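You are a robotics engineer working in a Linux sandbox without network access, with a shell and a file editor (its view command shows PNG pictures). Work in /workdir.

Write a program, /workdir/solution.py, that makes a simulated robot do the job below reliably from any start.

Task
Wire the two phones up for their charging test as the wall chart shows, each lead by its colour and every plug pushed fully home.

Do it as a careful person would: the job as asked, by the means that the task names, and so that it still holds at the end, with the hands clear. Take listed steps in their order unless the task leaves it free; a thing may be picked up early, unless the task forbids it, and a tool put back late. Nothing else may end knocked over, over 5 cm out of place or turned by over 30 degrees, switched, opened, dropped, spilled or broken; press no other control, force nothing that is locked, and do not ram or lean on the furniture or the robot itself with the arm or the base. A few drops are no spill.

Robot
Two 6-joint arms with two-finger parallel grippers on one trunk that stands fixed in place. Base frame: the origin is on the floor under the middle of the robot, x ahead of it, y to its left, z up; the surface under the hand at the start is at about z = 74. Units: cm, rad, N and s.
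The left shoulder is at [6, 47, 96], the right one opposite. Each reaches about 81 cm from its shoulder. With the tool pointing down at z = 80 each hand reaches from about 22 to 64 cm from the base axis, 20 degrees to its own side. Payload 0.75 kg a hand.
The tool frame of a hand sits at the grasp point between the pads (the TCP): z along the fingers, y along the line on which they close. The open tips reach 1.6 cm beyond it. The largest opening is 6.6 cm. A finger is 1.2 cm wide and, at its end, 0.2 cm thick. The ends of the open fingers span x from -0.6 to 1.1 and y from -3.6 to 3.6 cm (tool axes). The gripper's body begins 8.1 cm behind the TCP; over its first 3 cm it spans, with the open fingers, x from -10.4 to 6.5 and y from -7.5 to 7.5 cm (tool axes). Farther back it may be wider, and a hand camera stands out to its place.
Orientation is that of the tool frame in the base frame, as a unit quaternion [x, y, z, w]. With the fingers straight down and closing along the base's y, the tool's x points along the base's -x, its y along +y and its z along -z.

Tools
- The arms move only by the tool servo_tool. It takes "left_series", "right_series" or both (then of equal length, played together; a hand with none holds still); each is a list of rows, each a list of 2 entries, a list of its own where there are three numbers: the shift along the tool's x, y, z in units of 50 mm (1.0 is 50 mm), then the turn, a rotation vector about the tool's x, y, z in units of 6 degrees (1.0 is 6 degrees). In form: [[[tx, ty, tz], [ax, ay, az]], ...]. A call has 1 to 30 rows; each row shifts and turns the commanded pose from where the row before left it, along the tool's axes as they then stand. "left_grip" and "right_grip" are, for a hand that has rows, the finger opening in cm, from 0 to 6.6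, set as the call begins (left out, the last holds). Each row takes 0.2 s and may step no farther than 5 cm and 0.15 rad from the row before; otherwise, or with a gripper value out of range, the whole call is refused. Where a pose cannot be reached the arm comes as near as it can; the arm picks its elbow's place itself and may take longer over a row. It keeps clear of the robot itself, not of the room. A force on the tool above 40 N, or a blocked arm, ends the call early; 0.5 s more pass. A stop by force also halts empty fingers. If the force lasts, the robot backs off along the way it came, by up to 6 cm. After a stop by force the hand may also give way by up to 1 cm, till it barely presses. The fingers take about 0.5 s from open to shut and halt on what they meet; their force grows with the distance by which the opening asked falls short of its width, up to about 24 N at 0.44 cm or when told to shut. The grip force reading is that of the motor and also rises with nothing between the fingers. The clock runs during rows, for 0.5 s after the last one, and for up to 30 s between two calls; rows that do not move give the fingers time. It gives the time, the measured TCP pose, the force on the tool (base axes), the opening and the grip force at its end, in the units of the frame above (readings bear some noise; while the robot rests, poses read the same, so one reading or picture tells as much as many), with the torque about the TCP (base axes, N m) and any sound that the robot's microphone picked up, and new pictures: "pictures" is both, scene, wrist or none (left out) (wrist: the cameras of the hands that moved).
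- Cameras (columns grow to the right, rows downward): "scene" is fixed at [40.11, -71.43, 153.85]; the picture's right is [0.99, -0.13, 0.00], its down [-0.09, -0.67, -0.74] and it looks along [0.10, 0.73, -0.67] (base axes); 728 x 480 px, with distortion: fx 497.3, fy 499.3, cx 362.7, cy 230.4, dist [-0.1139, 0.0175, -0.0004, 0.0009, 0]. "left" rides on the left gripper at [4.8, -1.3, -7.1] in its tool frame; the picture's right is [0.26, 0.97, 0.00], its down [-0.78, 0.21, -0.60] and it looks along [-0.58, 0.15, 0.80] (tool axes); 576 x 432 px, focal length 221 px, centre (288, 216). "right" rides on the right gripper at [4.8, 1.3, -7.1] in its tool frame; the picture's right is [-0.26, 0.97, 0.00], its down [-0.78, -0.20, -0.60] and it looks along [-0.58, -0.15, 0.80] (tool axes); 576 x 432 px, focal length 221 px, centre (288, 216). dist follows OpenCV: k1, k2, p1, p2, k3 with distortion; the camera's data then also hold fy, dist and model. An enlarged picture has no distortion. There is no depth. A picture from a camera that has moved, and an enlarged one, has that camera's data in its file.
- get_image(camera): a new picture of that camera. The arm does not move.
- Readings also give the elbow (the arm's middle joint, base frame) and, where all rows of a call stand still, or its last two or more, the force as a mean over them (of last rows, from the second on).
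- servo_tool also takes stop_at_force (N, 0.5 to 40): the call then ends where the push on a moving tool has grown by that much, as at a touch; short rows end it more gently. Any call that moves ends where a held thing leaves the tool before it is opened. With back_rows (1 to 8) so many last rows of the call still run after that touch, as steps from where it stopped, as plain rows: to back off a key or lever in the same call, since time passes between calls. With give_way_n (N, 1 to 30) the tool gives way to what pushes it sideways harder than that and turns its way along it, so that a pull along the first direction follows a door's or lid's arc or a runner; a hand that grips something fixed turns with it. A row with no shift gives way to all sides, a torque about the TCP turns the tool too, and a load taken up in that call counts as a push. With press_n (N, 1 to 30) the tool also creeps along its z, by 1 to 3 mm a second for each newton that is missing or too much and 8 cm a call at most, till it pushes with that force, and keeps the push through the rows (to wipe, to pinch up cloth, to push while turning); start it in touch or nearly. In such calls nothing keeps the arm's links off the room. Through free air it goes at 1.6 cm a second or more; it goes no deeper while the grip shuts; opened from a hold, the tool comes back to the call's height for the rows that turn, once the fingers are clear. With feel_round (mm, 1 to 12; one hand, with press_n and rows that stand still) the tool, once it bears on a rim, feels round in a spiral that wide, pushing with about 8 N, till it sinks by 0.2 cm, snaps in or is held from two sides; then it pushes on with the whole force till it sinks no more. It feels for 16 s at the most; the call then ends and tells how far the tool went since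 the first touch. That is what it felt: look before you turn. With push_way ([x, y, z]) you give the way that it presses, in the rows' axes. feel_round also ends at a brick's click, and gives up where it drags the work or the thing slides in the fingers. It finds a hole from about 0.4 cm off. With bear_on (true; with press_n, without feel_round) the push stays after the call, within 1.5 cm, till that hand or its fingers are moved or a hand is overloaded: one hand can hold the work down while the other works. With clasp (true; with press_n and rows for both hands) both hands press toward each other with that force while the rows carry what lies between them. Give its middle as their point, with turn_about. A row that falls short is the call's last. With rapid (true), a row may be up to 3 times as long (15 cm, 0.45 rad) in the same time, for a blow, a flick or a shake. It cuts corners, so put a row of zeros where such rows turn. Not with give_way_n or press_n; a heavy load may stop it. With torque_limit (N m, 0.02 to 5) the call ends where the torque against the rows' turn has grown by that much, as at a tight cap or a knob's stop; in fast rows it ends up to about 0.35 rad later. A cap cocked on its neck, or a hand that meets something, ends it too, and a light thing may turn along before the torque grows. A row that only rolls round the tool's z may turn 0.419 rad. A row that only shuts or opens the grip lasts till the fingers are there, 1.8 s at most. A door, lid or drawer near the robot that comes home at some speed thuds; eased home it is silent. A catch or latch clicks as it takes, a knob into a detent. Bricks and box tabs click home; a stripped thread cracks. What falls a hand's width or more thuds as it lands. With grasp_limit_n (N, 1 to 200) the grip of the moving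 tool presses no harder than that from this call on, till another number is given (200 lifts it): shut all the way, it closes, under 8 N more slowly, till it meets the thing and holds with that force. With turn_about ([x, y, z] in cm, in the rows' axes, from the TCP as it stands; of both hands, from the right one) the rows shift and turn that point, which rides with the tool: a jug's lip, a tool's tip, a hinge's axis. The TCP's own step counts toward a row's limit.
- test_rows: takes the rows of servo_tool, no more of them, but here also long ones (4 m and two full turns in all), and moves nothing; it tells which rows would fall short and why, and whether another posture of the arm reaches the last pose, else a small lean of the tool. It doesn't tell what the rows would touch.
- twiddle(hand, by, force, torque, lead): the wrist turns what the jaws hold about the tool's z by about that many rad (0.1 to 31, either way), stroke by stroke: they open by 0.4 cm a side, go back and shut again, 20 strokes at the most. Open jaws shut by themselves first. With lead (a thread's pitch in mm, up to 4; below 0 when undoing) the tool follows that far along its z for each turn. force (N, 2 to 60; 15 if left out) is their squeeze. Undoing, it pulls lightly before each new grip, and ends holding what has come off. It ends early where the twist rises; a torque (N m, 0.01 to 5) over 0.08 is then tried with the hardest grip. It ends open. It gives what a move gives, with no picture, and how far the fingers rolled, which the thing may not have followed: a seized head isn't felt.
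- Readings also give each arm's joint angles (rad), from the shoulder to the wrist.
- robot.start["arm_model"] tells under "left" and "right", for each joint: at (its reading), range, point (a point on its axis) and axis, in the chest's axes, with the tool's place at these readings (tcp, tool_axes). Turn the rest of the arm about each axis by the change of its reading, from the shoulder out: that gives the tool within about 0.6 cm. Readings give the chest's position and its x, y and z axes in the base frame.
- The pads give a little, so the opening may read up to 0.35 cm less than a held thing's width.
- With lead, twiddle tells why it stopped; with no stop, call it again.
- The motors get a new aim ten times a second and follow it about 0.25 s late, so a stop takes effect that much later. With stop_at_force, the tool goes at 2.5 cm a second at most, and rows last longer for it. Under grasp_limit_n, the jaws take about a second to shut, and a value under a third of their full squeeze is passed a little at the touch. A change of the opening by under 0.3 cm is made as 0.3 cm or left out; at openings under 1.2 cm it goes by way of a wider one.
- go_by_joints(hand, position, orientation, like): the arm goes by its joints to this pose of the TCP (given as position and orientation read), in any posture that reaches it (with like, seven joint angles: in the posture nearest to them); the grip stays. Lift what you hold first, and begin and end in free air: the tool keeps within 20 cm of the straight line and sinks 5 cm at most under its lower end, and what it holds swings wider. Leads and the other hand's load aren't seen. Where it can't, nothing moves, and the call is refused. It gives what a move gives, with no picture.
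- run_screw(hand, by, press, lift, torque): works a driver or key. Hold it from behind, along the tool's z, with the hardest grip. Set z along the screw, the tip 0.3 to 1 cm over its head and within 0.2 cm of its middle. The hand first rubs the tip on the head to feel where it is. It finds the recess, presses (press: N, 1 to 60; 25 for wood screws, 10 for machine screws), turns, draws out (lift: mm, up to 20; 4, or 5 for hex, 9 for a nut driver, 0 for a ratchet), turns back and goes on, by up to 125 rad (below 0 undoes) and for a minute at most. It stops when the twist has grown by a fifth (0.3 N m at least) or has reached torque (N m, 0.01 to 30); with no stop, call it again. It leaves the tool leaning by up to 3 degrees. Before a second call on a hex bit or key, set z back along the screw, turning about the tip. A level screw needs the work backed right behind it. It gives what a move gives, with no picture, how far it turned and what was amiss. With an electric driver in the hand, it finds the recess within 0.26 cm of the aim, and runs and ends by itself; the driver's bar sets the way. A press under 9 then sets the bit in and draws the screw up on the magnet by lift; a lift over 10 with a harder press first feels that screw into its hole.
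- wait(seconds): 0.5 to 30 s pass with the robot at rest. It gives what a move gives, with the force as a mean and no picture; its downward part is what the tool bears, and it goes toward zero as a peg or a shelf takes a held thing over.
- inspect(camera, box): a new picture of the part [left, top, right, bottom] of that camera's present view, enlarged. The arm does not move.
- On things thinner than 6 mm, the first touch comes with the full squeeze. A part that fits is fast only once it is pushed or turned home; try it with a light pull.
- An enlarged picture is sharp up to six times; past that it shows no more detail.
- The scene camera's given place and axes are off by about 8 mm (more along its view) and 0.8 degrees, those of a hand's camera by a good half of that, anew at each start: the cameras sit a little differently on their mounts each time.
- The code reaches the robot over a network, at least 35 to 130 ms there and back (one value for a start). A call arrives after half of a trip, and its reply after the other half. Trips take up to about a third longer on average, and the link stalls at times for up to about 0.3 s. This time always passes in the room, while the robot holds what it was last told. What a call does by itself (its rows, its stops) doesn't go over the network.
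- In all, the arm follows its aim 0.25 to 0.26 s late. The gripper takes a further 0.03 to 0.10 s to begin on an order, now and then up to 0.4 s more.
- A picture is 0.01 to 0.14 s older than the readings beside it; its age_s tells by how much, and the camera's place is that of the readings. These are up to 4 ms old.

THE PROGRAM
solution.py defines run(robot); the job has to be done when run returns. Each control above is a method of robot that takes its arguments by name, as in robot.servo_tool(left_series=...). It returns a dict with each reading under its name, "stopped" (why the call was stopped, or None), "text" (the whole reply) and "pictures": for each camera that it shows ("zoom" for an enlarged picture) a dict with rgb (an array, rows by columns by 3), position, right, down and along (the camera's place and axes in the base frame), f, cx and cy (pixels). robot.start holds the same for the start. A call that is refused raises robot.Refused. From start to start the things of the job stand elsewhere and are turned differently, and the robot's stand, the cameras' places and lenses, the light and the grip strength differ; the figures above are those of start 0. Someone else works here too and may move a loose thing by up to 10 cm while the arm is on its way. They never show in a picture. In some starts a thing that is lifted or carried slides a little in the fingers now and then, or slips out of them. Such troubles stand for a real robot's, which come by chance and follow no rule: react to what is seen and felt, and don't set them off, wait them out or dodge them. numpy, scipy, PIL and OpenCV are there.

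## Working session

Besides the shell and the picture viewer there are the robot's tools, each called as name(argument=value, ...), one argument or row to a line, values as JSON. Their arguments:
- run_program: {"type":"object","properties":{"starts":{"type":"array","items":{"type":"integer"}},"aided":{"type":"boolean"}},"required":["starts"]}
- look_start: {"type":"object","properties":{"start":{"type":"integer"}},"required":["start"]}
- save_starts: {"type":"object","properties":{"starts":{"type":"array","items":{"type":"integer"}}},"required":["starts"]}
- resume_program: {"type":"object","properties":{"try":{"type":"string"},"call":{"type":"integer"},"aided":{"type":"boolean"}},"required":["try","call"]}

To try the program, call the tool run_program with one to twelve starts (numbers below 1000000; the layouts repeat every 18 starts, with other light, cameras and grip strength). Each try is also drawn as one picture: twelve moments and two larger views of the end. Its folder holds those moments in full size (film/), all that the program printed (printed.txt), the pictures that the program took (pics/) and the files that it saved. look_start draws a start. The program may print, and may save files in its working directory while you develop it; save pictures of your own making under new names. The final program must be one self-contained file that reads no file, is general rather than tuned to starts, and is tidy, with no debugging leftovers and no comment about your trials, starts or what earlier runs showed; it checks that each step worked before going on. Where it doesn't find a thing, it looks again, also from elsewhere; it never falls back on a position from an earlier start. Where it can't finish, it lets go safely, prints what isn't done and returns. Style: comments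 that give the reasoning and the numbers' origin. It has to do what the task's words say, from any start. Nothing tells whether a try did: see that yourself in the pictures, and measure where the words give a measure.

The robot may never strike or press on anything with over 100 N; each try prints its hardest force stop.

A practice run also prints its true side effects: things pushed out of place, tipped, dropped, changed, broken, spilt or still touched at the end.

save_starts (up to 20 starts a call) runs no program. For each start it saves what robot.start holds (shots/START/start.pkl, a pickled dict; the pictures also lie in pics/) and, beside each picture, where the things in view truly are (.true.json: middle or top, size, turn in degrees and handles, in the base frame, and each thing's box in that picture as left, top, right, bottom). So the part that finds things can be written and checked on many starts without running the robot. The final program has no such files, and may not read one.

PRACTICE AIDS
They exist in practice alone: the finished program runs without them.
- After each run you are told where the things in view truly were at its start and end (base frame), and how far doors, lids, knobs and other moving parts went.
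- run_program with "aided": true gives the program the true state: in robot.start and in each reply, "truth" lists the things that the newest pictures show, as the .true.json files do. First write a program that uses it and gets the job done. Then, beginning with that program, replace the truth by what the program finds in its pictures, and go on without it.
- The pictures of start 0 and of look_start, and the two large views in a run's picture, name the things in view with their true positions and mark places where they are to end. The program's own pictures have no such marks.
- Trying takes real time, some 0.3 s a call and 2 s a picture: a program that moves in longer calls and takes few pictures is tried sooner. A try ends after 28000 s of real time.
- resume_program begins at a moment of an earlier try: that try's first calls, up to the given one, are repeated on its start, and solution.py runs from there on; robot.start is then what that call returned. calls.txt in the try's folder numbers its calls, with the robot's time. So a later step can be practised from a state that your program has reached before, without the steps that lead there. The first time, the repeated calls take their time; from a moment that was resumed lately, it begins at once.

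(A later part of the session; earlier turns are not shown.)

```bash
cd /workdir && ls && wc -l src/*.py
```

```text
__pycache__
exp1.py
exp3.py
exp4.py
exp5.py
exp6.py
old
pics
runs
sets
shots
solution.py
src
start0
tools
view
    90 src/10_geom.py
   245 src/20_view.py
   188 src/30_shapes.py
   146 src/35_finding.py
   127 src/38_bench.py
   285 src/40_arm.py
   502 src/50_hand.py
   144 src/55_overview.py
   307 src/60_job.py
  2034 total
```

```bash
cd /workdir && cat src/10_geom.py src/20_view.py
```

```text
import cv2
import numpy as np
from scipy.ndimage import gaussian_filter1d
from scipy.optimize import least_squares
from scipy.spatial import ConvexHull
from scipy.spatial.transform import Rotation

# ---------------------------------------------------------------------------
# Poses: 4 x 4 matrices, lengths in cm.
# ---------------------------------------------------------------------------


def pose(position=(0, 0, 0), axes=None):
    matrix = np.eye(4)
    matrix[:3, 3] = position
    if axes is not None:
        matrix[:3, :3] = axes
    return matrix


def shift(x=0.0, y=0.0, z=0.0):
    return pose((x, y, z))


def turn(axis, degrees):
    return pose(axes=Rotation.from_euler(axis, degrees, degrees=True).as_matrix())


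def inverse(matrix):
    axes = matrix[:3, :3].T
    return pose(-axes @ matrix[:3, 3], axes)


def carry(matrix, points):
    return np.asarray(points, float) @ matrix[:3, :3].T + matrix[:3, 3]


def carry_all(matrices, points):
    """A list of points as each of many poses carries it."""
    return points @ np.swapaxes(matrices[..., :3, :3], -1, -2) + matrices[..., None, :3, 3]


def twist(matrix):
    """A small pose as six numbers: its shift and its rotation vector."""
    return np.r_[matrix[:3, 3], Rotation.from_matrix(matrix[:3, :3]).as_rotvec()]


def untwist(six):
    return pose(six[:3], Rotation.from_rotvec(six[3:]).as_matrix())


def heading(matrix):
    """Direction of a frame's x axis seen from above, in degrees."""
    return float(np.degrees(np.arctan2(matrix[1, 0], matrix[0, 0])))


def upright(x, y, z, degrees):
    return shift(x, y, z) @ turn("z", degrees)


def turned(where, step, count, axis="z", about=(0, 0, 0)):
    """A pose, and then the same turned about one of its axes by up to `count` steps (degrees) to either side."""
    return [where @ pose(about) @ turn(axis, k * step) @ pose(np.negative(about))
            for k in sorted(range(-count, count + 1), key=abs)]


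def nearest(points, others):
    """For each point, how far off the nearest of the others is, seen from above."""
    return np.linalg.norm(points[..., None, :2] - others[:, :2], axis=-1).min(-1)


def hand_axes(pitch):
    """Tool axes with the fingers pointing along +x, `pitch` degrees downward."""
    return turn("y", 90.0 + pitch)


def unit(vectors):
    return vectors / (np.linalg.norm(vectors, axis=-1, keepdims=True) + 1e-12)


def spots(xs, ys, zs):
    """All points with one of these x, one of these y and one of these z."""
    return np.stack(np.meshgrid(xs, ys, zs), -1).reshape(-1, 3).astype(float)


def spread(cm, degrees):
    """Standard deviations of a pose along and about its own axes."""
    return np.r_[np.broadcast_to(cm, 3), np.radians(np.broadcast_to(degrees, 3))]


# ---------------------------------------------------------------------------
# Pictures, and fitting a known shape to their edges.
# ---------------------------------------------------------------------------

# Weights on (r, g, b) whose sum is higher inside an outline than outside it.
DARKER = (-0.33, -0.34, -0.33)
BRIGHTER = (0.33, 0.34, 0.33)
LESS_GREEN = (0.0, -1.0, 0.0)
MORE_RED = (1.0, 0.0, 0.0)
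REDDER = (0.8, -0.8, 0.0)
BLUER = (-0.7, -0.2, 0.9)
MORE_BLUE = (0.0, 0.0, 1.0)
YELLOWER = (0.6, 0.2, -0.8)


class View:
    """A picture from a hand camera, with the poses of camera and tool."""

    def __init__(self, picture, tool, mount, opening):
        self.rgb = np.asarray(picture["rgb"], np.float32)
        self.f = picture["f"]
        # The given centre counts from the picture's corner, arrays from a pixel's middle.
        self.centre = np.array([picture["cx"], picture["cy"]]) - 0.5
        self.size = np.array(self.rgb.shape[1::-1])
        self.tool = tool
        self.camera = tool @ mount
        self.eye = self.camera[:3, 3]
        self.opening = opening

    def pixels(self, points):
        local = (np.asarray(points, float) - self.eye) @ self.camera[:3, :3]
        return self.centre + self.f * local[..., :2] / np.maximum(local[..., 2:], 0.1)

    def rays(self, pixels):
        flat = (np.asarray(pixels, float) - self.centre) / self.f
        return np.concatenate([flat, np.ones_like(flat[..., :1])], -1) @ self.camera[:3, :3].T

    def inside(self, pixels, margin=3):
        return np.all((pixels > margin) & (pixels < self.size - 1 - margin), axis=-1)

    def behind(self, points, solid, where, margin=0.0):
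        """Which points does a convex solid (its face planes, posed at `where`) hide?"""
        back = inverse(where)
        start = solid[:, :3] @ carry(back, self.eye) + solid[:, 3] - margin
        slope = carry(back, points) @ solid[:, :3].T + solid[:, 3] - margin - start
        with np.errstate(divide="ignore", invalid="ignore"):
            crossing = -start / slope
        enter = np.where(slope < 0, crossing, 0.0).max(-1)
        leave = np.where(slope > 0, crossing, 1.0).min(-1)
        return enter < np.minimum(leave, 1.0)

    def behind_fingers(self, points, margin=0.08):
        hidden = np.zeros(len(points), bool)
        for side in (-1, 1):
            where = self.tool @ shift(y=side * self.opening / 2)
            for solid in FINGER_SOLIDS[side]:
                hidden |= self.behind(points, solid, where, margin)
        return hidden

    def over_fingers(self, points, margin=0.08):
        """Which points show in the picture where a finger is, before it or behind it?"""
        return self.behind_fingers(self.eye + 40.0 * unit(points - self.eye), margin)


class Outline:
    """Points on a thing's edges, in its own frame.

    Each has the edge's direction (the inside lies to its left, as the camera
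    sees it), colour weights that tell inside from outside, and a part name.
    """

    def __init__(self, points, tangents, weights, part):
        self.points = np.asarray(points, float).reshape(-1, 3)
        self.tangents = np.broadcast_to(tangents, self.points.shape)
        self.weights = np.broadcast_to(weights, self.points.shape)
        self.parts = np.broadcast_to(part, len(self.points))

    def __add__(self, other):
        return Outline(*(np.concatenate([a, b]) for a, b in zip(self.columns(), other.columns())))

    def __getitem__(self, chosen):
        return Outline(*(column[chosen] for column in self.columns()))

    def columns(self):
        return self.points, self.tangents, self.weights, self.parts


def line(start, end, count, weights, part, span=(0.06, 0.94)):
    start, end = np.array(start, float), np.array(end, float)
    along = np.linspace(*span, count)[:, None]
    return Outline(start + along * (end - start), unit(end - start), weights, part)


def rectangle(y, z, width, height, counts, weights, part):
    """A rectangle about (y, z) on a front, which is the plane x = 0 seen from -x."""
    corners = [(0, y + a * width / 2, z + b * height / 2) for a, b in ((1, -1), (-1, -1), (-1, 1), (1, 1))]
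    sides = [line(corners[k], corners[(k + 1) % 4], counts[k % 2], weights, part, (0.12, 0.88))
             for k in range(4)]
    return sum(sides[1:], sides[0])


def circle(y, z, radius, count, weights, part):
    angle = np.arange(count) * 2 * np.pi / count
    zero = np.zeros(count)
    return Outline(np.c_[zero, y - radius * np.cos(angle), z + radius * np.sin(angle)],
                   np.c_[zero, np.sin(angle), np.cos(angle)], weights, part)


def normals_in(view, points, tangents):
    """Pixels of edge points, and the direction in the picture that leads outside."""
    pixels = view.pixels(points)
    along = unit(view.pixels(points + 0.01 * tangents) - pixels)
    return pixels, np.stack([-along[..., 1], along[..., 0]], -1)


def sample(image, pixels):
    """Values of an image at a 2-D array of pixel places."""
    return cv2.remap(image, np.asarray(pixels, np.float32), None, cv2.INTER_LINEAR,
                     borderMode=cv2.BORDER_REPLICATE)


def find_edges(view, pixels, normals, weights, reach, any_colour=False):
    """Along each normal, the offset of the likeliest edge, and whether there is one.

    With `any_colour`, a step of any other kind than the expected one also counts, though less.
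    """
    offsets = np.arange(-reach - 3, reach + 3.01, 0.5)
    across = pixels[:, None] + offsets[None, :, None] * normals[:, None]
    sideways = normals[:, None, ::-1] * (1, -1)
    profile = sum(sample(view.rgb, across + k * sideways) for k in (-1.5, -0.5, 0.5, 1.5)) / 4
    slopes = gaussian_filter1d(profile, 2.2, axis=1, order=1, mode="nearest")
    slope = np.einsum("nsk,nk->ns", slopes, weights)
    if any_colour:
        slope = np.minimum(slope, -0.6 * np.linalg.norm(slopes, axis=2))
    # Scaled so that a sharp step gives its height as a share of the local brightness.
    level = gaussian_filter1d(profile.max(2), 5, axis=1, mode="nearest").mean(1, keepdims=True)
    step = -6.5 * slope / (level + 15)
    peak = np.zeros(step.shape, bool)
    peak[:, 4:-4] = (step[:, 4:-4] >= step[:, 3:-5]) & (step[:, 4:-4] > step[:, 5:-3])
    peak &= step > 0.09
    merit = np.where(peak, np.sqrt(np.abs(step)) * np.exp(-0.5 * (offsets / reach) ** 2), 0)
    best = np.clip(merit.argmax(1), 1, len(offsets) - 2)
    before, top, after = (step[np.arange(len(best)), best + k] for k in (-1, 0, 1))
    fraction = np.clip(0.5 * (before - after) / (before - 2 * top + after - 1e-9), -1, 1)
    return offsets[best] + 0.5 * fraction, merit.max(1) > 0


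class Fit:
    """A fitted pose, with the count and the share of the edge points that agree with it."""

    def __init__(self, where, agree):
        self.pose = where
        self.count = int(agree.sum())
        self.share = self.count / max(1, len(agree))


def slide_outline(view, outline_of, guesses, reach, step, depths=(0,), any_colour=False):
    """The pose near one of the `guesses` whose outline best meets the picture's edges, by trying all.

    Each is shifted across the line of sight by up to `reach` in steps of
    `step`, and along it by each of `depths` (all cm). The likeliest guess comes first.
    """
    steps = np.arange(-round(reach / step), round(reach / step) + 1) * step
    best, found, image = -np.inf, guesses[0], None
    for rank, guess in enumerate(guesses):
        outline = outline_of(view, guess)
        outline = outline[view.inside(view.pixels(carry(guess, outline.points)), -60)]
        if len(outline.points) < 5:
            continue
        outline = outline[::1 + len(outline.points) // 100]
        points = carry(guess, outline.points)
        if image is None:
            sight = points.mean(0) - view.eye
            right = unit(np.cross(sight, (0.01, 0, 1)))
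            shifts = spots(steps, steps, depths) @ np.array([right, np.cross(unit(sight), right), unit(sight)])
            width = max(1.5, step * view.f / np.linalg.norm(sight))
            image = cv2.GaussianBlur(view.rgb, (0, 0), width / 2)
        normals = normals_in(view, points, outline.tangents @ guess[:3, :3].T)[1]
        pixels = view.pixels(points + shifts[:, None])
        inner, outer = sample(image, pixels - width * normals), sample(image, pixels + width * normals)
        contrast = np.sum((inner - outer) * outline.weights, 2)
        if any_colour:
            contrast = np.maximum(contrast, 0.6 * np.linalg.norm(inner - outer, axis=2))
        contrast /= np.maximum(inner, outer).max(2) + 15
        score = np.mean(np.clip(contrast, -0.25, 0.25) * view.inside(pixels), axis=1)
        # Where the picture leaves it open, as along parallel edges, the first guess should stand.
        score -= 0.007 * np.linalg.norm(shifts, axis=1) / reach + 0.001 * rank
        if score.max() > best:
            best, found = score.max(), pose(shifts[score.argmax()]) @ guess
    return found


def fit_outline(view, outline_of, guess, deviation, reach, any_colour=False, start=None):
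    """Move a thing from `start`, or else from `guess`, till its outline lies on the picture's edges.

    outline_of(view, pose) gives the edge points that can be seen. `deviation`
    says how well the guess is trusted; `reach` (cm) is how far from the
    outline edges are sought at first. It then shrinks to about two pixels.
    """
    where = guess if start is None else start
    for stage in (1.0, 0.6, 0.35, 0.2, 0.1, 0.0):
        outline = outline_of(view, where)
        outline = outline[view.inside(view.pixels(carry(where, outline.points)))]
        if not len(outline.points):
            return Fit(guess, np.array([], bool))
        points = carry(where, outline.points)
        pixels, normals = normals_in(view, points, outline.tangents @ where[:3, :3].T)
        span = max(2.5, stage * reach * view.f / np.median(np.linalg.norm(points - view.eye, axis=1)))
        offsets, found = find_edges(view, pixels, normals, outline.weights, span, any_colour)
        targets = pixels + offsets[:, None] * normals
        for _ in range(4):
            misses = np.sum((targets - view.pixels(carry(where, outline.points))) * normals, 1)
            rates = miss_rates(view, where, outline.points, normals)
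            # Cauchy weights drop stray edges. Neighbouring points err alike,
            # so each counts as if it were good to a pixel or so only.
            scale = max(0.6, span / 4)
            trust = found / (1 + (misses / scale) ** 2) / (2 * scale) ** 2
            information = np.diag(deviation ** -2.0) + (rates.T * trust) @ rates
            pull = rates.T @ (trust * misses) - twist(inverse(guess) @ where) / deviation ** 2
            where = where @ untwist(np.linalg.solve(information, pull))
    return Fit(where, found & (np.abs(misses) < 1.2))


def best_fit(view, outline_of, starts, deviation, reach, any_colour=False):
    """The best of the fits from several poses, the likeliest first. One that is plainly right ends the search."""
    best = None
    for start in starts:
        fit = fit_outline(view, outline_of, start, deviation, reach, any_colour)
        if best is None or fit.share > best.share + 0.04:
            best = fit
        if best.share > 0.9:
            break
    return best


def miss_rates(view, where, points, normals):
    """How fast each point moves along its normal (px) as the thing shifts and turns."""
    local = inverse(view.camera) @ where
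    seen = carry(local, points)
    depth = np.maximum(seen[:, 2:], 0.1)
    gradient = np.c_[normals, -np.sum(normals * seen[:, :2], 1, keepdims=True) / depth] * view.f / depth
    gradient = gradient @ local[:3, :3]
    return np.c_[gradient, np.cross(points, gradient)]
```

```bash
cd /workdir && cat src/30_shapes.py src/35_finding.py src/38_bench.py
```

```text
# ---------------------------------------------------------------------------
# The shapes of the fingers, plugs and devices. The sizes were measured by
# fitting these same shapes to enlarged pictures from several sides.
# ---------------------------------------------------------------------------

TABLE = 74.0

# A finger in tool axes, y counted outward from the pad. Its end is an edge
# along x; from there it widens and leans outward up to a round knuckle.
FINGER_NEAR, FINGER_FAR = (0.78, 0.0, 1.6), (-0.19, -0.01, 1.59)
FINGER_OUTER, FINGER_BACK, FINGER_SIDE = (0.78, 0.23, 1.6), (-2.66, 0.69, -5.21), (1.82, 2.43, -3.51)
FINGER_BLADE = [FINGER_NEAR, FINGER_FAR, FINGER_OUTER, (-0.19, 0.23, 1.59), FINGER_BACK, FINGER_SIDE,
                (2.12, 0.65, -3.41), (-2.66, 2.6, -5.21)]
FINGER_KNUCKLE = [(x, y, z) for y in (0.78, 2.55) for x, z in
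                  [(-2.7, -8.0), (-2.7, -5.3), *((1.6 + 1.23 * np.sin(angle), 1.23 * np.cos(angle) - 5.17)
                                                 for angle in np.linspace(0, np.pi, 9))]]


def hull(corners):
    """The face planes of a convex solid."""
    return np.unique(ConvexHull(corners).equations.round(6), axis=0)


FINGER_SOLIDS = {side: [hull(np.multiply(corners, (1, side, 1))) for corners in (FINGER_BLADE, FINGER_KNUCKLE)]
                 for side in (-1, 1)}


def finger_outline(opening):
    """The straight edges of both fingers near their ends, in tool axes."""
    pieces = []
    for side in (-1, 1):
        for start, end, count, span in ((FINGER_OUTER, FINGER_SIDE, 14, (0.04, 0.6)),
                                        (FINGER_FAR, FINGER_NEAR, 6, (0.2, 0.8)),
                                        (FINGER_BACK, FINGER_FAR, 18, (0.35, 0.96))):
            start, end = (np.multiply(np.add(p, (0, opening / 2, 0)), (1, side, 1)) for p in (start, end))
            piece = line(start, end, count, DARKER, "finger", span)
            piece.tangents = piece.tangents * -side
            pieces.append(piece)
    return sum(pieces[1:], pieces[0])


def rounded_section(x, width, height, radius):
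    angles = (np.repeat(np.arange(4), 4) + np.tile(np.linspace(0, 1, 4), 4)) * np.pi / 2
    corners = np.repeat([(1, 1), (-1, 1), (-1, -1), (1, -1)], 4, axis=0)
    middle = corners * (width / 2 - radius, height / 2 - radius)
    return np.c_[np.full(16, x), middle + radius * np.c_[np.cos(angles), np.sin(angles)]]


class PlugShape:
    """A plug: a rounded body, a metal tip before it and a sleeve on the cord behind.

    Its frame lies in the middle of the shoulder, which meets the device when
    the plug is home; x points to the tip and y along the body's width.
    """

    SLEEVE = 0.9
    BEVEL = 0.04

    def __init__(self, name, length, width, height, radius, tip, tip_width, tip_height):
        self.name, self.length, self.width, self.height, self.tip = name, length, width, height, tip
        self.round = tip_width == tip_height
        edge = self.BEVEL
        body = [rounded_section(x, width - 2 * less, height - 2 * less, radius - less)
                for x, less in ((0, edge), (-edge, 0), (edge - length, 0), (-length, edge))]
        metal = [rounded_section(x, tip_width - less, tip_height - less,
                                 0.499 * (tip_width - less) if self.round else 0.01)
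                 for x, less in ((0, 0), (tip - 0.2, 0), (tip, 0.45 * tip_height))]
        sleeve = [rounded_section(x, size, size, 0.499 * size)
                  for x, size in ((-length, 0.73), (-length - self.SLEEVE, 0.53))]
        self.corners = {"body": np.vstack(body), "tip": np.vstack(metal), "sleeve": np.vstack(sleeve)}
        self.solids = {part: hull(corners) for part, corners in self.corners.items()}
        # Between the top and the back. It is bevelled, and so it serves to find the plug but not to measure it.
        flat = width / 2 - radius
        self.rim = line((-length, -flat, height / 2), (-length, flat, height / 2), 14, 0.0, "rim")
        self.box = spots((-length - self.SLEEVE, tip), (-width / 2, width / 2), (-height / 2, height / 2))

    def outline(self, view, where, weights):
        """The silhouette of body and sleeve. The metal mirrors its surroundings and is left out."""
        pieces = []
        for part in ("body", "sleeve"):
            corners = self.corners[part]
            pixels = view.pixels(carry(where, corners))
            ring = cv2.convexHull(pixels.astype(np.float32), returnPoints=False)[::-1, 0]
            if len(ring) < 3:
                continue
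            # Points evenly spaced round the silhouette, as the picture shows it.
            ring = np.r_[ring, ring[0]]
            run = np.r_[0, np.cumsum(np.linalg.norm(np.diff(pixels[ring], axis=0), axis=1) + 1e-6)]
            places = np.linspace(0, run[-1], 90 if part == "body" else 36, endpoint=False)
            index = np.searchsorted(run, places, side="right") - 1
            start, end = corners[ring[index]], corners[ring[index + 1]]
            points = start + ((places - run[index]) / np.diff(run)[index])[:, None] * (end - start)
            far = view.eye + 200.0 * unit(carry(where, points) - view.eye)
            other = self.solids["sleeve" if part == "body" else "body"]
            keep = ~view.behind(far, other, where, 0.03) & ~view.behind(far, self.cord(), where)
            keep &= ~view.behind(carry(where, points), self.solids["tip"], where, -0.02)
            names = np.where(points[:, 0] > -0.1, "shoulder", part)
            pieces.append(Outline(points, unit(end - start), weights, names)[keep])
        return sum(pieces, Outline([], (1, 0, 0), weights, "body"))

    def cord(self):
        """Face planes of the first centimetre of cord, 0.4 cm thick, behind the sleeve."""
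        back = self.length + self.SLEEVE
        return np.array([(1, 0, 0, back), (-1, 0, 0, -back - 1.0), (0, 1, 0, -0.21), (0, -1, 0, -0.21),
                         (0, 0, 1, -0.21), (0, 0, -1, -0.21)], float)


BANANA = PlugShape("banana", 2.8, 1.1, 1.1, 0.23, 1.6, 0.4, 0.4)
WIDE = PlugShape("wide USB", 2.7, 1.7, 0.96, 0.21, 0.9, 1.2, 0.45)
SMALL = PlugShape("small USB", 2.4, 1.3, 0.81, 0.18, 0.65, 0.84, 0.27)

PLUG_WEIGHTS = {"black": LESS_GREEN, "red": REDDER, "blue": BLUER, "white": MORE_BLUE}

# A device's frame lies on the table under the middle of its front, with x
# pointing into the device and z up. Sockets are given as (y, z) on the front.
SOCKETS = {
    "supply": {"MINUS": (3.0, 4.0), "PLUS": (-3.0, 4.0)},
    "meter": {"MINUS": (7.6, 4.0), "PLUS": (3.04, 4.0), "OUT A": (-2.85, 4.0), "OUT B": (-7.6, 4.0)},
    "holder": {"white phone": (5.5, 4.0), "blue phone": (-5.5, 4.0)},
}


# Depth, half width and height of each device.
DEVICE_SIZES = {"supply": (19.6, 6.3, 15.0), "meter": (14.0, 10.0, 9.6), "holder": (15.2, 11.0, 4.7)}


def box_solid(low, high):
    return np.c_[np.vstack([np.eye(3), -np.eye(3)]), np.r_[np.negative(high), low]]


DEVICE_BOXES = {name: [box_solid((0, -half, 0), (depth, half, height))]
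                for name, (depth, half, height) in DEVICE_SIZES.items()}
# The supply's two knobs stand out above its sockets, and must not be touched.
DEVICE_BOXES["supply"] += [box_solid((-1.3, y - 0.9, 6.4), (0, y + 0.9, 8.2)) for y in (-3, 3)]


# The upright strokes of the word over each socket, by their y from its middle. Close by, a finger may hide
# the socket itself, and then they alone tell where the device is sideways.
STROKES = {"MINUS": (1.40, 0.86, 0.60, 0.34, -0.09, -0.35, -0.78), "PLUS": (1.16, 0.52, -0.06, -0.49),
           "OUT A": (1.39, 0.89, 0.64, 0.20, -0.23), "OUT B": (1.41, 0.91, 0.65, 0.22, -0.21, -0.89)}


def socket_outline(name, y, z):
    outline = (rectangle(y, z, 1.33, 0.57, (8, 4), DARKER, name) if name.startswith("OUT")
               else circle(y, z, 0.75, 24, LESS_GREEN, name) + circle(y, z, 0.24, 8, DARKER, name))
    return sum((rectangle(y + stroke, z + 1.335, 0.13, 0.2, (0, 2), DARKER, "print") for stroke in STROKES[name]),
               outline)


def meter_outline():
    outline = line((0.1, 10, 0.55), (0.1, -10, 0.55), 30, MORE_RED, "case")
    outline += line((0.28, 10.1, 9), (0.28, 10.1, 1), 8, YELLOWER, "case")
    outline += line((0.28, -10.07, 1), (0.28, -10.07, 9), 8, YELLOWER, "case")
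    for name, (y, z) in SOCKETS["meter"].items():
        outline += socket_outline(name, y, z)
    for y in (4.3, -4.3):
        outline += rectangle(y, 7.34, 7.6, 1.82, (12, 4), DARKER, "display")
    return outline


def supply_outline():
    corners = [(0, 6.1, 14.8), (0, 6.1, 0.6), (0, -6.1, 0.6), (0, -6.1, 14.8)]
    outline = rectangle(0, 9.8, 10.0, 2.0, (12, 4), DARKER, "display")
    outline += rectangle(0, 12.32, 10.0, 2.2, (12, 4), DARKER, "display")
    for start, end in zip(corners, corners[1:]):
        outline += line(start, end, 20, BRIGHTER, "case")
    for name, (y, z) in SOCKETS["supply"].items():
        outline += socket_outline(name, y, z)
    return outline


def holder_outline():
    # The base is taken at the shine on its top edge: its foot is lost in its shadow.
    outline = line((0.63, 10.9, 1.32), (0.63, -10.9, 1.32), 30, BRIGHTER, "case")
    outline += line((3.4, 10.9, 1.37), (0.7, 10.9, 1.37), 6, LESS_GREEN, "case")
    outline += line((0.7, -10.9, 1.37), (3.4, -10.9, 1.37), 6, LESS_GREEN, "case")
    for (name, (y, z)), weights in zip(SOCKETS["holder"].items(), (BRIGHTER, BLUER)):
        outline += rectangle(y, z, 0.96, 0.36, (8, 4), DARKER, name)
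        outline += line((0, y + 2.6, 3.41), (0, y - 2.6, 3.41), 14, weights, "case")
        screen = [(0.43, y + 3.34, 4.71), (0.43, y - 3.34, 4.71), (14.75, y - 3.34, 4.71), (14.75, y + 3.34, 4.71)]
        for k, count in enumerate((14, 14, 8, 14)):
            outline += line(screen[k], screen[(k + 1) % 4], count, np.negative(weights), "display", (0.1, 0.9))
    return outline


DEVICE_OUTLINES = {"meter": meter_outline(), "supply": supply_outline(), "holder": holder_outline()}



# ---------------------------------------------------------------------------
# Finding things roughly, by their colours.
# ---------------------------------------------------------------------------


def ramp(values, zero, one):
    return np.clip((values - zero) / (one - zero), 0, 1).astype(np.float32)


def colour_maps(view):
    """How surely each pixel has each colour, from 0 to 1.

    Colours are taken relative to the green mat, which cancels the camera's
    cast and exposure. In logs of r / g and b / g, greys lie 0.25 and 0.15
    above the mat; white is 0.5 lighter than it and black 0.6 darker.
    """
    logs = np.log(cv2.GaussianBlur(view.rgb, (0, 0), 0.6) + 4.0)
    redness, blueness, light = logs[..., 0] - logs[..., 1], logs[..., 2] - logs[..., 1], logs[..., 1]
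    mat = (redness < -0.03) & (blueness < 0.0) & (redness + blueness < -0.25) & (light > np.log(40))
    if mat.sum() > 200:
        redness, blueness, light = (plane - np.median(plane[mat]) for plane in (redness, blueness, light))
        # Sunlight falls on parts of the mat, so lightness is taken against the mat close by.
        light = light - cv2.blur(light * mat, (41, 41)) / (cv2.blur(mat.astype(np.float32), (41, 41)) + 0.2)
    red = ramp(redness, 0.55, 0.9) * ramp(blueness, -0.5, -0.2)
    blue = ramp(blueness - 0.5 * redness, 0.25, 0.6) * ramp(light, -1.3, -0.9)
    yellow = ramp(blueness, -0.3, -0.6) * ramp(redness, 0.15, 0.3)
    plain = (1 - red) * (1 - blue) * (1 - yellow)
    grey = plain * ramp(redness + blueness, 0.12, 0.26)
    return {"red": red, "blue": blue, "yellow": yellow, "mat": plain - grey,
            "white": grey * ramp(light, -0.2, 0.05), "black": grey * ramp(light, -0.1, -0.35)}


def open_view(view):
    """1 where the picture is not taken up by the fingers, else 0."""
    columns, rows = np.meshgrid(*(np.arange(1.5, size, 4) for size in view.size))
    points = view.eye + 40.0 * unit(view.rays(np.c_[columns.ravel(), rows.ravel()]))
    free = ~view.behind_fingers(points, 0.1).reshape(rows.shape)
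    return cv2.resize(free.astype(np.float32), tuple(int(size) for size in view.size))


# Places on and before each device, with the colour that shows there.
DEVICE_COLOURS = {
    "meter": [("yellow", spots(0, np.linspace(-9, 9, 8), (1.3, 2.5))),
              ("yellow", spots((0.5, 6, 12), (-9, 0, 9), 9.6)),
              ("black", spots(0, (-7, -4.3, -1.5, 1.5, 4.3, 7), 7.34)),
              ("mat", spots((-2.5, -1), np.linspace(-11, 11, 8), 0))],
    "supply": [("white", spots(0, (-5.2, 0, 5.2), (1.4, 2.6, 4.5, 7.3))),
               ("black", spots(0, (-4.2, -1.4, 1.4, 4.2), (9.8, 12.3))),
               ("red", spots(0, (-3.5, -2.5), (3.7, 4.3))),
               ("mat", spots((-2.5, -1), np.linspace(-7, 7, 6), 0))],
    "holder": [("white", spots(0, (2.5, 3.5, 4.5, 6.5, 7.5, 8.5), (3.8, 4.4))),
               ("blue", spots(0, (-2.5, -3.5, -4.5, -6.5, -7.5, -8.5), (3.8, 4.4))),
               ("black", spots((2.5, 5), (-7.5, -5.5, -3.5, 3.5, 5.5, 7.5), 4.7)),
               ("mat", spots((-2.5, -1), np.linspace(-10, 10, 6), 0))],
}


def rough_device(view, name):
    """The device's likeliest place on the bench, trying all to a centimetre and 5 degrees."""
    colours, free = colour_maps(view), open_view(view)
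    places = spots(np.arange(36, 72.0), np.arange(-52, 52.0), TABLE)[:, None]
    best, found = -1.0, None
    for degrees in range(-40, 41, 5):
        score = 0.0
        for colour, points in DEVICE_COLOURS[name]:
            pixels = view.pixels(places + carry(turn("z", degrees), points))
            # A hidden spot speaks neither for nor against.
            seen = sample(free, pixels) * view.inside(pixels, 0)
            score = score + np.mean(seen * sample(colours[colour], pixels) + 0.25 * (1 - seen), axis=1)
        if score.max() > best:
            best, found = score.max(), upright(*places[score.argmax(), 0], degrees)
    return found


def plug_stencil(degrees, cell):
    """Weights that answer to a plug seen from above: body and cord, and nothing round its nose."""
    steps = np.arange(-24, 25) * cell
    x, y = np.meshgrid(steps, steps, indexing="ij")
    along, across, _ = np.moveaxis(carry(turn("z", -degrees), np.dstack([x, y, 0 * x])), -1, 0)
    across = np.abs(across)
    parts = ((0.75, (np.abs(along) < 1.15) & (across < 0.52)),
             (0.25, (along < -1.5) & (along > -3.2) & (across < 0.2)),
             (-0.35, (along > 2.0) & (along < 3.4) & (across < 0.9)),
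             (-0.35, (np.abs(along) < 1.5) & (across > 1.4) & (across < 1.9)),
             (-0.3, (along < -2.2) & (along > -3.2) & (across > 0.7) & (across < 1.3)))
    return sum(weight * part / part.sum() for weight, part in parts).astype(np.float32)


class Plan:
    """A whole picture's colours, redrawn as a plan of the bench."""

    CELL = 0.15

    def __init__(self, view):
        self.view = view
        self.points = np.stack(np.meshgrid(np.arange(16, 68, self.CELL), np.arange(-58, 58, self.CELL),
                                           [TABLE + 0.5], indexing="ij"), -1)[:, :, 0]
        pixels = view.pixels(self.points)
        seen = sample(open_view(view), pixels) * view.inside(pixels, 0)
        self.colours = {name: (sample(plane, pixels) * seen).astype(np.float32)
                        for name, plane in colour_maps(view).items()}

    def plugs(self, colour, solids):
        """Poses (of the body's middle) where a loose plug of that colour may lie, likeliest first.

        `solids` are (face planes, pose) of known things: what shows there is no loose plug.
        """
        headings = np.arange(-180, 180, 10)
        answers = np.array([cv2.filter2D(self.colours[colour], -1, plug_stencil(degrees, self.CELL))
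                            for degrees in headings])
        score = answers.max(0) * ramp(cv2.blur(self.colours["mat"], (35, 35)), 0.15, 0.45)
        peaks = (score >= cv2.dilate(score, np.ones((13, 13)))) & (score > (0.5 if colour == "black" else 0.62))
        found = []
        for i, j in sorted(np.argwhere(peaks), key=lambda peak: -score[tuple(peak)]):
            if not any(self.view.behind(self.points[i, j][None], solid, where)[0] for solid, where in solids):
                found.append(upright(*self.points[i, j], headings[answers[:, i, j].argmax()]))
        return found

    def room(self, points):
        """For each point, how far (cm) the mat is seen to be bare all round it."""
        bare = (cv2.blur(self.colours["mat"], (3, 3)) > 0.6).astype(np.uint8)
        cells = (points[None, :, 1::-1] - self.points[0, 0, 1::-1]) / self.CELL
        return sample(cv2.distanceTransform(bare, cv2.DIST_L2, 5), cells)[0] * self.CELL



def crowded(view, shape, where):
    """Does another cord lie where the fingers would come down beside this plug, or on it?"""
    asides = np.linspace(0.25, 0.95, 5) + shape.width / 2
    points = carry(where, spots(np.linspace(-0.4 - shape.length, -0.2, 16), np.r_[asides, -asides], 0))
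    points = points[~view.behind(points, shape.solids["body"], where, 0.15) & ~view.behind_fingers(points)]
    bare = sample(colour_maps(view)["mat"], view.pixels(points)[None]) > 0.4 if len(points) else True
    return np.mean(bare) < 0.95 or overlaid(view, shape, where)


def overlaid(view, shape, where):
    """Does a cord lie across the plug? Its top is of one colour; light and shade vary that by 0.2 (logs) at most."""
    points = carry(where, spots(np.linspace(0.25 - shape.length, -0.3, 12), np.linspace(-0.3, 0.3, 7) * shape.width,
                                shape.height / 2))
    points = points[~view.behind_fingers(points, 0.05) & ~view.behind(points, shape.solids["sleeve"], where, 0.05)]
    if len(points) < 20:
        return False
    logs = np.log(sample(cv2.GaussianBlur(view.rgb, (0, 0), 2), view.pixels(points)[None])[0] + 12)
    logs -= np.median(logs, axis=0)
    return np.percentile(np.abs(logs - 0.6 * logs.mean(1, keepdims=True)).max(1), 85) > 0.36


# ---------------------------------------------------------------------------
# The devices and the leads' ends.
# ---------------------------------------------------------------------------


class Setback(Exception):
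    """A step did not work; the text says which."""


class Miss(Setback):
    """One try at a socket did not work; another can be made with the same grip."""


class Device:
    """A device, with the pose at which it was last seen."""

    def __init__(self, name):
        self.name, self.pose = name, None
        self.sure = False  # it has been seen since anything last went amiss
        self.ends = []

    def level(self):
        self.pose = upright(*self.pose[:2, 3], TABLE, heading(self.pose))

    def edges(self, *plugs):
        """Gives outline_of(view, pose): what the fingers, its own plugs and these (shape, pose) do not hide."""
        plugs += tuple((end.shape, end.socket()) for end in self.ends if end.home)

        def outline_of(view, where):
            outline = DEVICE_OUTLINES[self.name]
            points = carry(where, outline.points)
            # A printed stroke has to be three pixels wide to show two edges.
            hidden = (outline.parts == "print") & (view.f / np.linalg.norm(points - view.eye, axis=1) < 22)
            hidden |= view.behind_fingers(points, 0.04)
            for shape, place in plugs:
                for solid in (*shape.solids.values(), shape.cord()):
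                    hidden |= view.behind(points, solid, place, 0.08)
            return outline[~hidden]
        return outline_of

    def spot(self, view):
        """Seek the device all over a whole picture. True if it is found."""
        edges = self.edges()
        # The supply's front is narrow, so its colours tell little of how it is turned.
        guesses = turned(rough_device(view, self.name), *((6, 4) if self.name == "supply" else (4, 3)))
        # The distance is the least sure, so the fit is begun from several.
        starts = [slide_outline(view, edges, guesses, 2.1, 0.3, [depth]) for depth in (0, -1.5, 1.5, -3, 3, 4.5)]
        fit = max((fit_outline(view, edges, start, spread(1.5, (4, 4, 5)), 0.5) for start in starts),
                  key=lambda fit: fit.share)
        keep(fit); note(None, "spot", self.name, six(fit.pose), fit.share, fit.count)  #dev
        found = fit.share > 0.58 and fit.count > 65
        if found:
            self.pose, self.sure = fit.pose, True
        return found

    def renew(self, view, reach, *plugs):
        """Measure the pose anew in a close view; it is known to `reach` cm. True if the view shows enough for that."""
        edges = self.edges(*plugs)
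        start = slide_outline(view, edges, turned(self.pose, 3, reach > 1.5), reach, reach / 10,
                              np.linspace(-reach, reach, 5))
        trust = spread(reach, (0.3 + reach / 3, 0.3 + reach / 3, 0.5 + 1.5 * reach))
        fit = fit_outline(view, edges, self.pose, trust, max(0.15, reach / 4), start=start)
        keep(fit); self.fit = (round(fit.share, 2), fit.count)  #dev
        if fit.share > 0.55 and fit.count >= 8:
            self.pose = fit.pose
            return True
        if fit.count > 30 * fit.share or reach > 1.5:
            note(None, "socket lost", fit.share, fit.count)  #dev
            raise Setback("the device is not where it was")
        return False


class End:
    """One end of a lead, and the socket that the wall chart gives it."""

    def __init__(self, colour, shape, device, label):
        self.colour, self.shape, self.device, self.label = colour, shape, device, label
        device.ends.append(self)
        self.place = shift(0, *SOCKETS[device.name][label])
        self.partner = None  # the lead's other end
        self.wing = 1 if shape is BANANA else -1  # its lead hangs to the left of the meter's middle, or to the right
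        self.roll = 0  # degrees: a round pin goes in at any roll, which frees the hand to lean sideways
        self.hand, self.pitch = None, None  # how it was put in
        self.home = False
        self.snagged = False  # the last grip on it caught another cord as well
        self.moves, self.setbacks = 0, 0
        self.trouble = "it was not tried"

    def __str__(self):
        return f"{self.colour} {self.shape.name} plug into {self.device.name} {self.label}"

    def socket(self):
        """The plug's pose when it is home."""
        return self.device.pose @ self.place @ turn("x", self.roll)

    def front(self):
        """The part of the device's front round the socket."""
        return carry(self.device.pose @ self.place, spots(0, (-8, 8), (-3.8, 3.0)))

    def outline(self, view, where):
        """The plug's edges that can be seen past the fingers."""
        outline = self.shape.outline(view, where, PLUG_WEIGHTS[self.colour])
        points = carry(where, outline.points)
        # A black plug has no edge to show where a black finger is behind it.
        return outline[~(view.over_fingers(points) if self.colour == "black" else view.behind_fingers(points, 0.03))]

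    def outline_at_socket(self, view, where):
        """Without the shoulder, which is lost against a socket of the plug's own colour."""
        outline = self.outline(view, where)
        return outline if self.shape is WIDE else outline[outline.points[:, 0] < -0.5]

    def starts(self, view, guesses, reach):
        """Poses to fit the plug from: the likeliest guess, and where sliding each guess by up to `reach` cm leads."""
        yield guesses[0]
        for guess in guesses:
            # A glossy top can be lighter or darker than what is behind it, so edges of any kind are tried too.
            for any_colour in (True, False):
                yield slide_outline(view, lambda *where: self.outline(*where) + self.shape.rim, [guess], reach,
                                    reach / 12, (-0.4, 0, 0.4), any_colour)

    def grip(self, pitch):
        """The tool's pose in the plug's frame: finger ends level with its underside, well behind the shoulder."""
        axes = hand_axes(pitch)
        corner = np.array([0.85 - self.shape.length, 0, -self.shape.height / 2])
        return pose(corner - carry(axes, FINGER_NEAR), axes[:3, :3])
```

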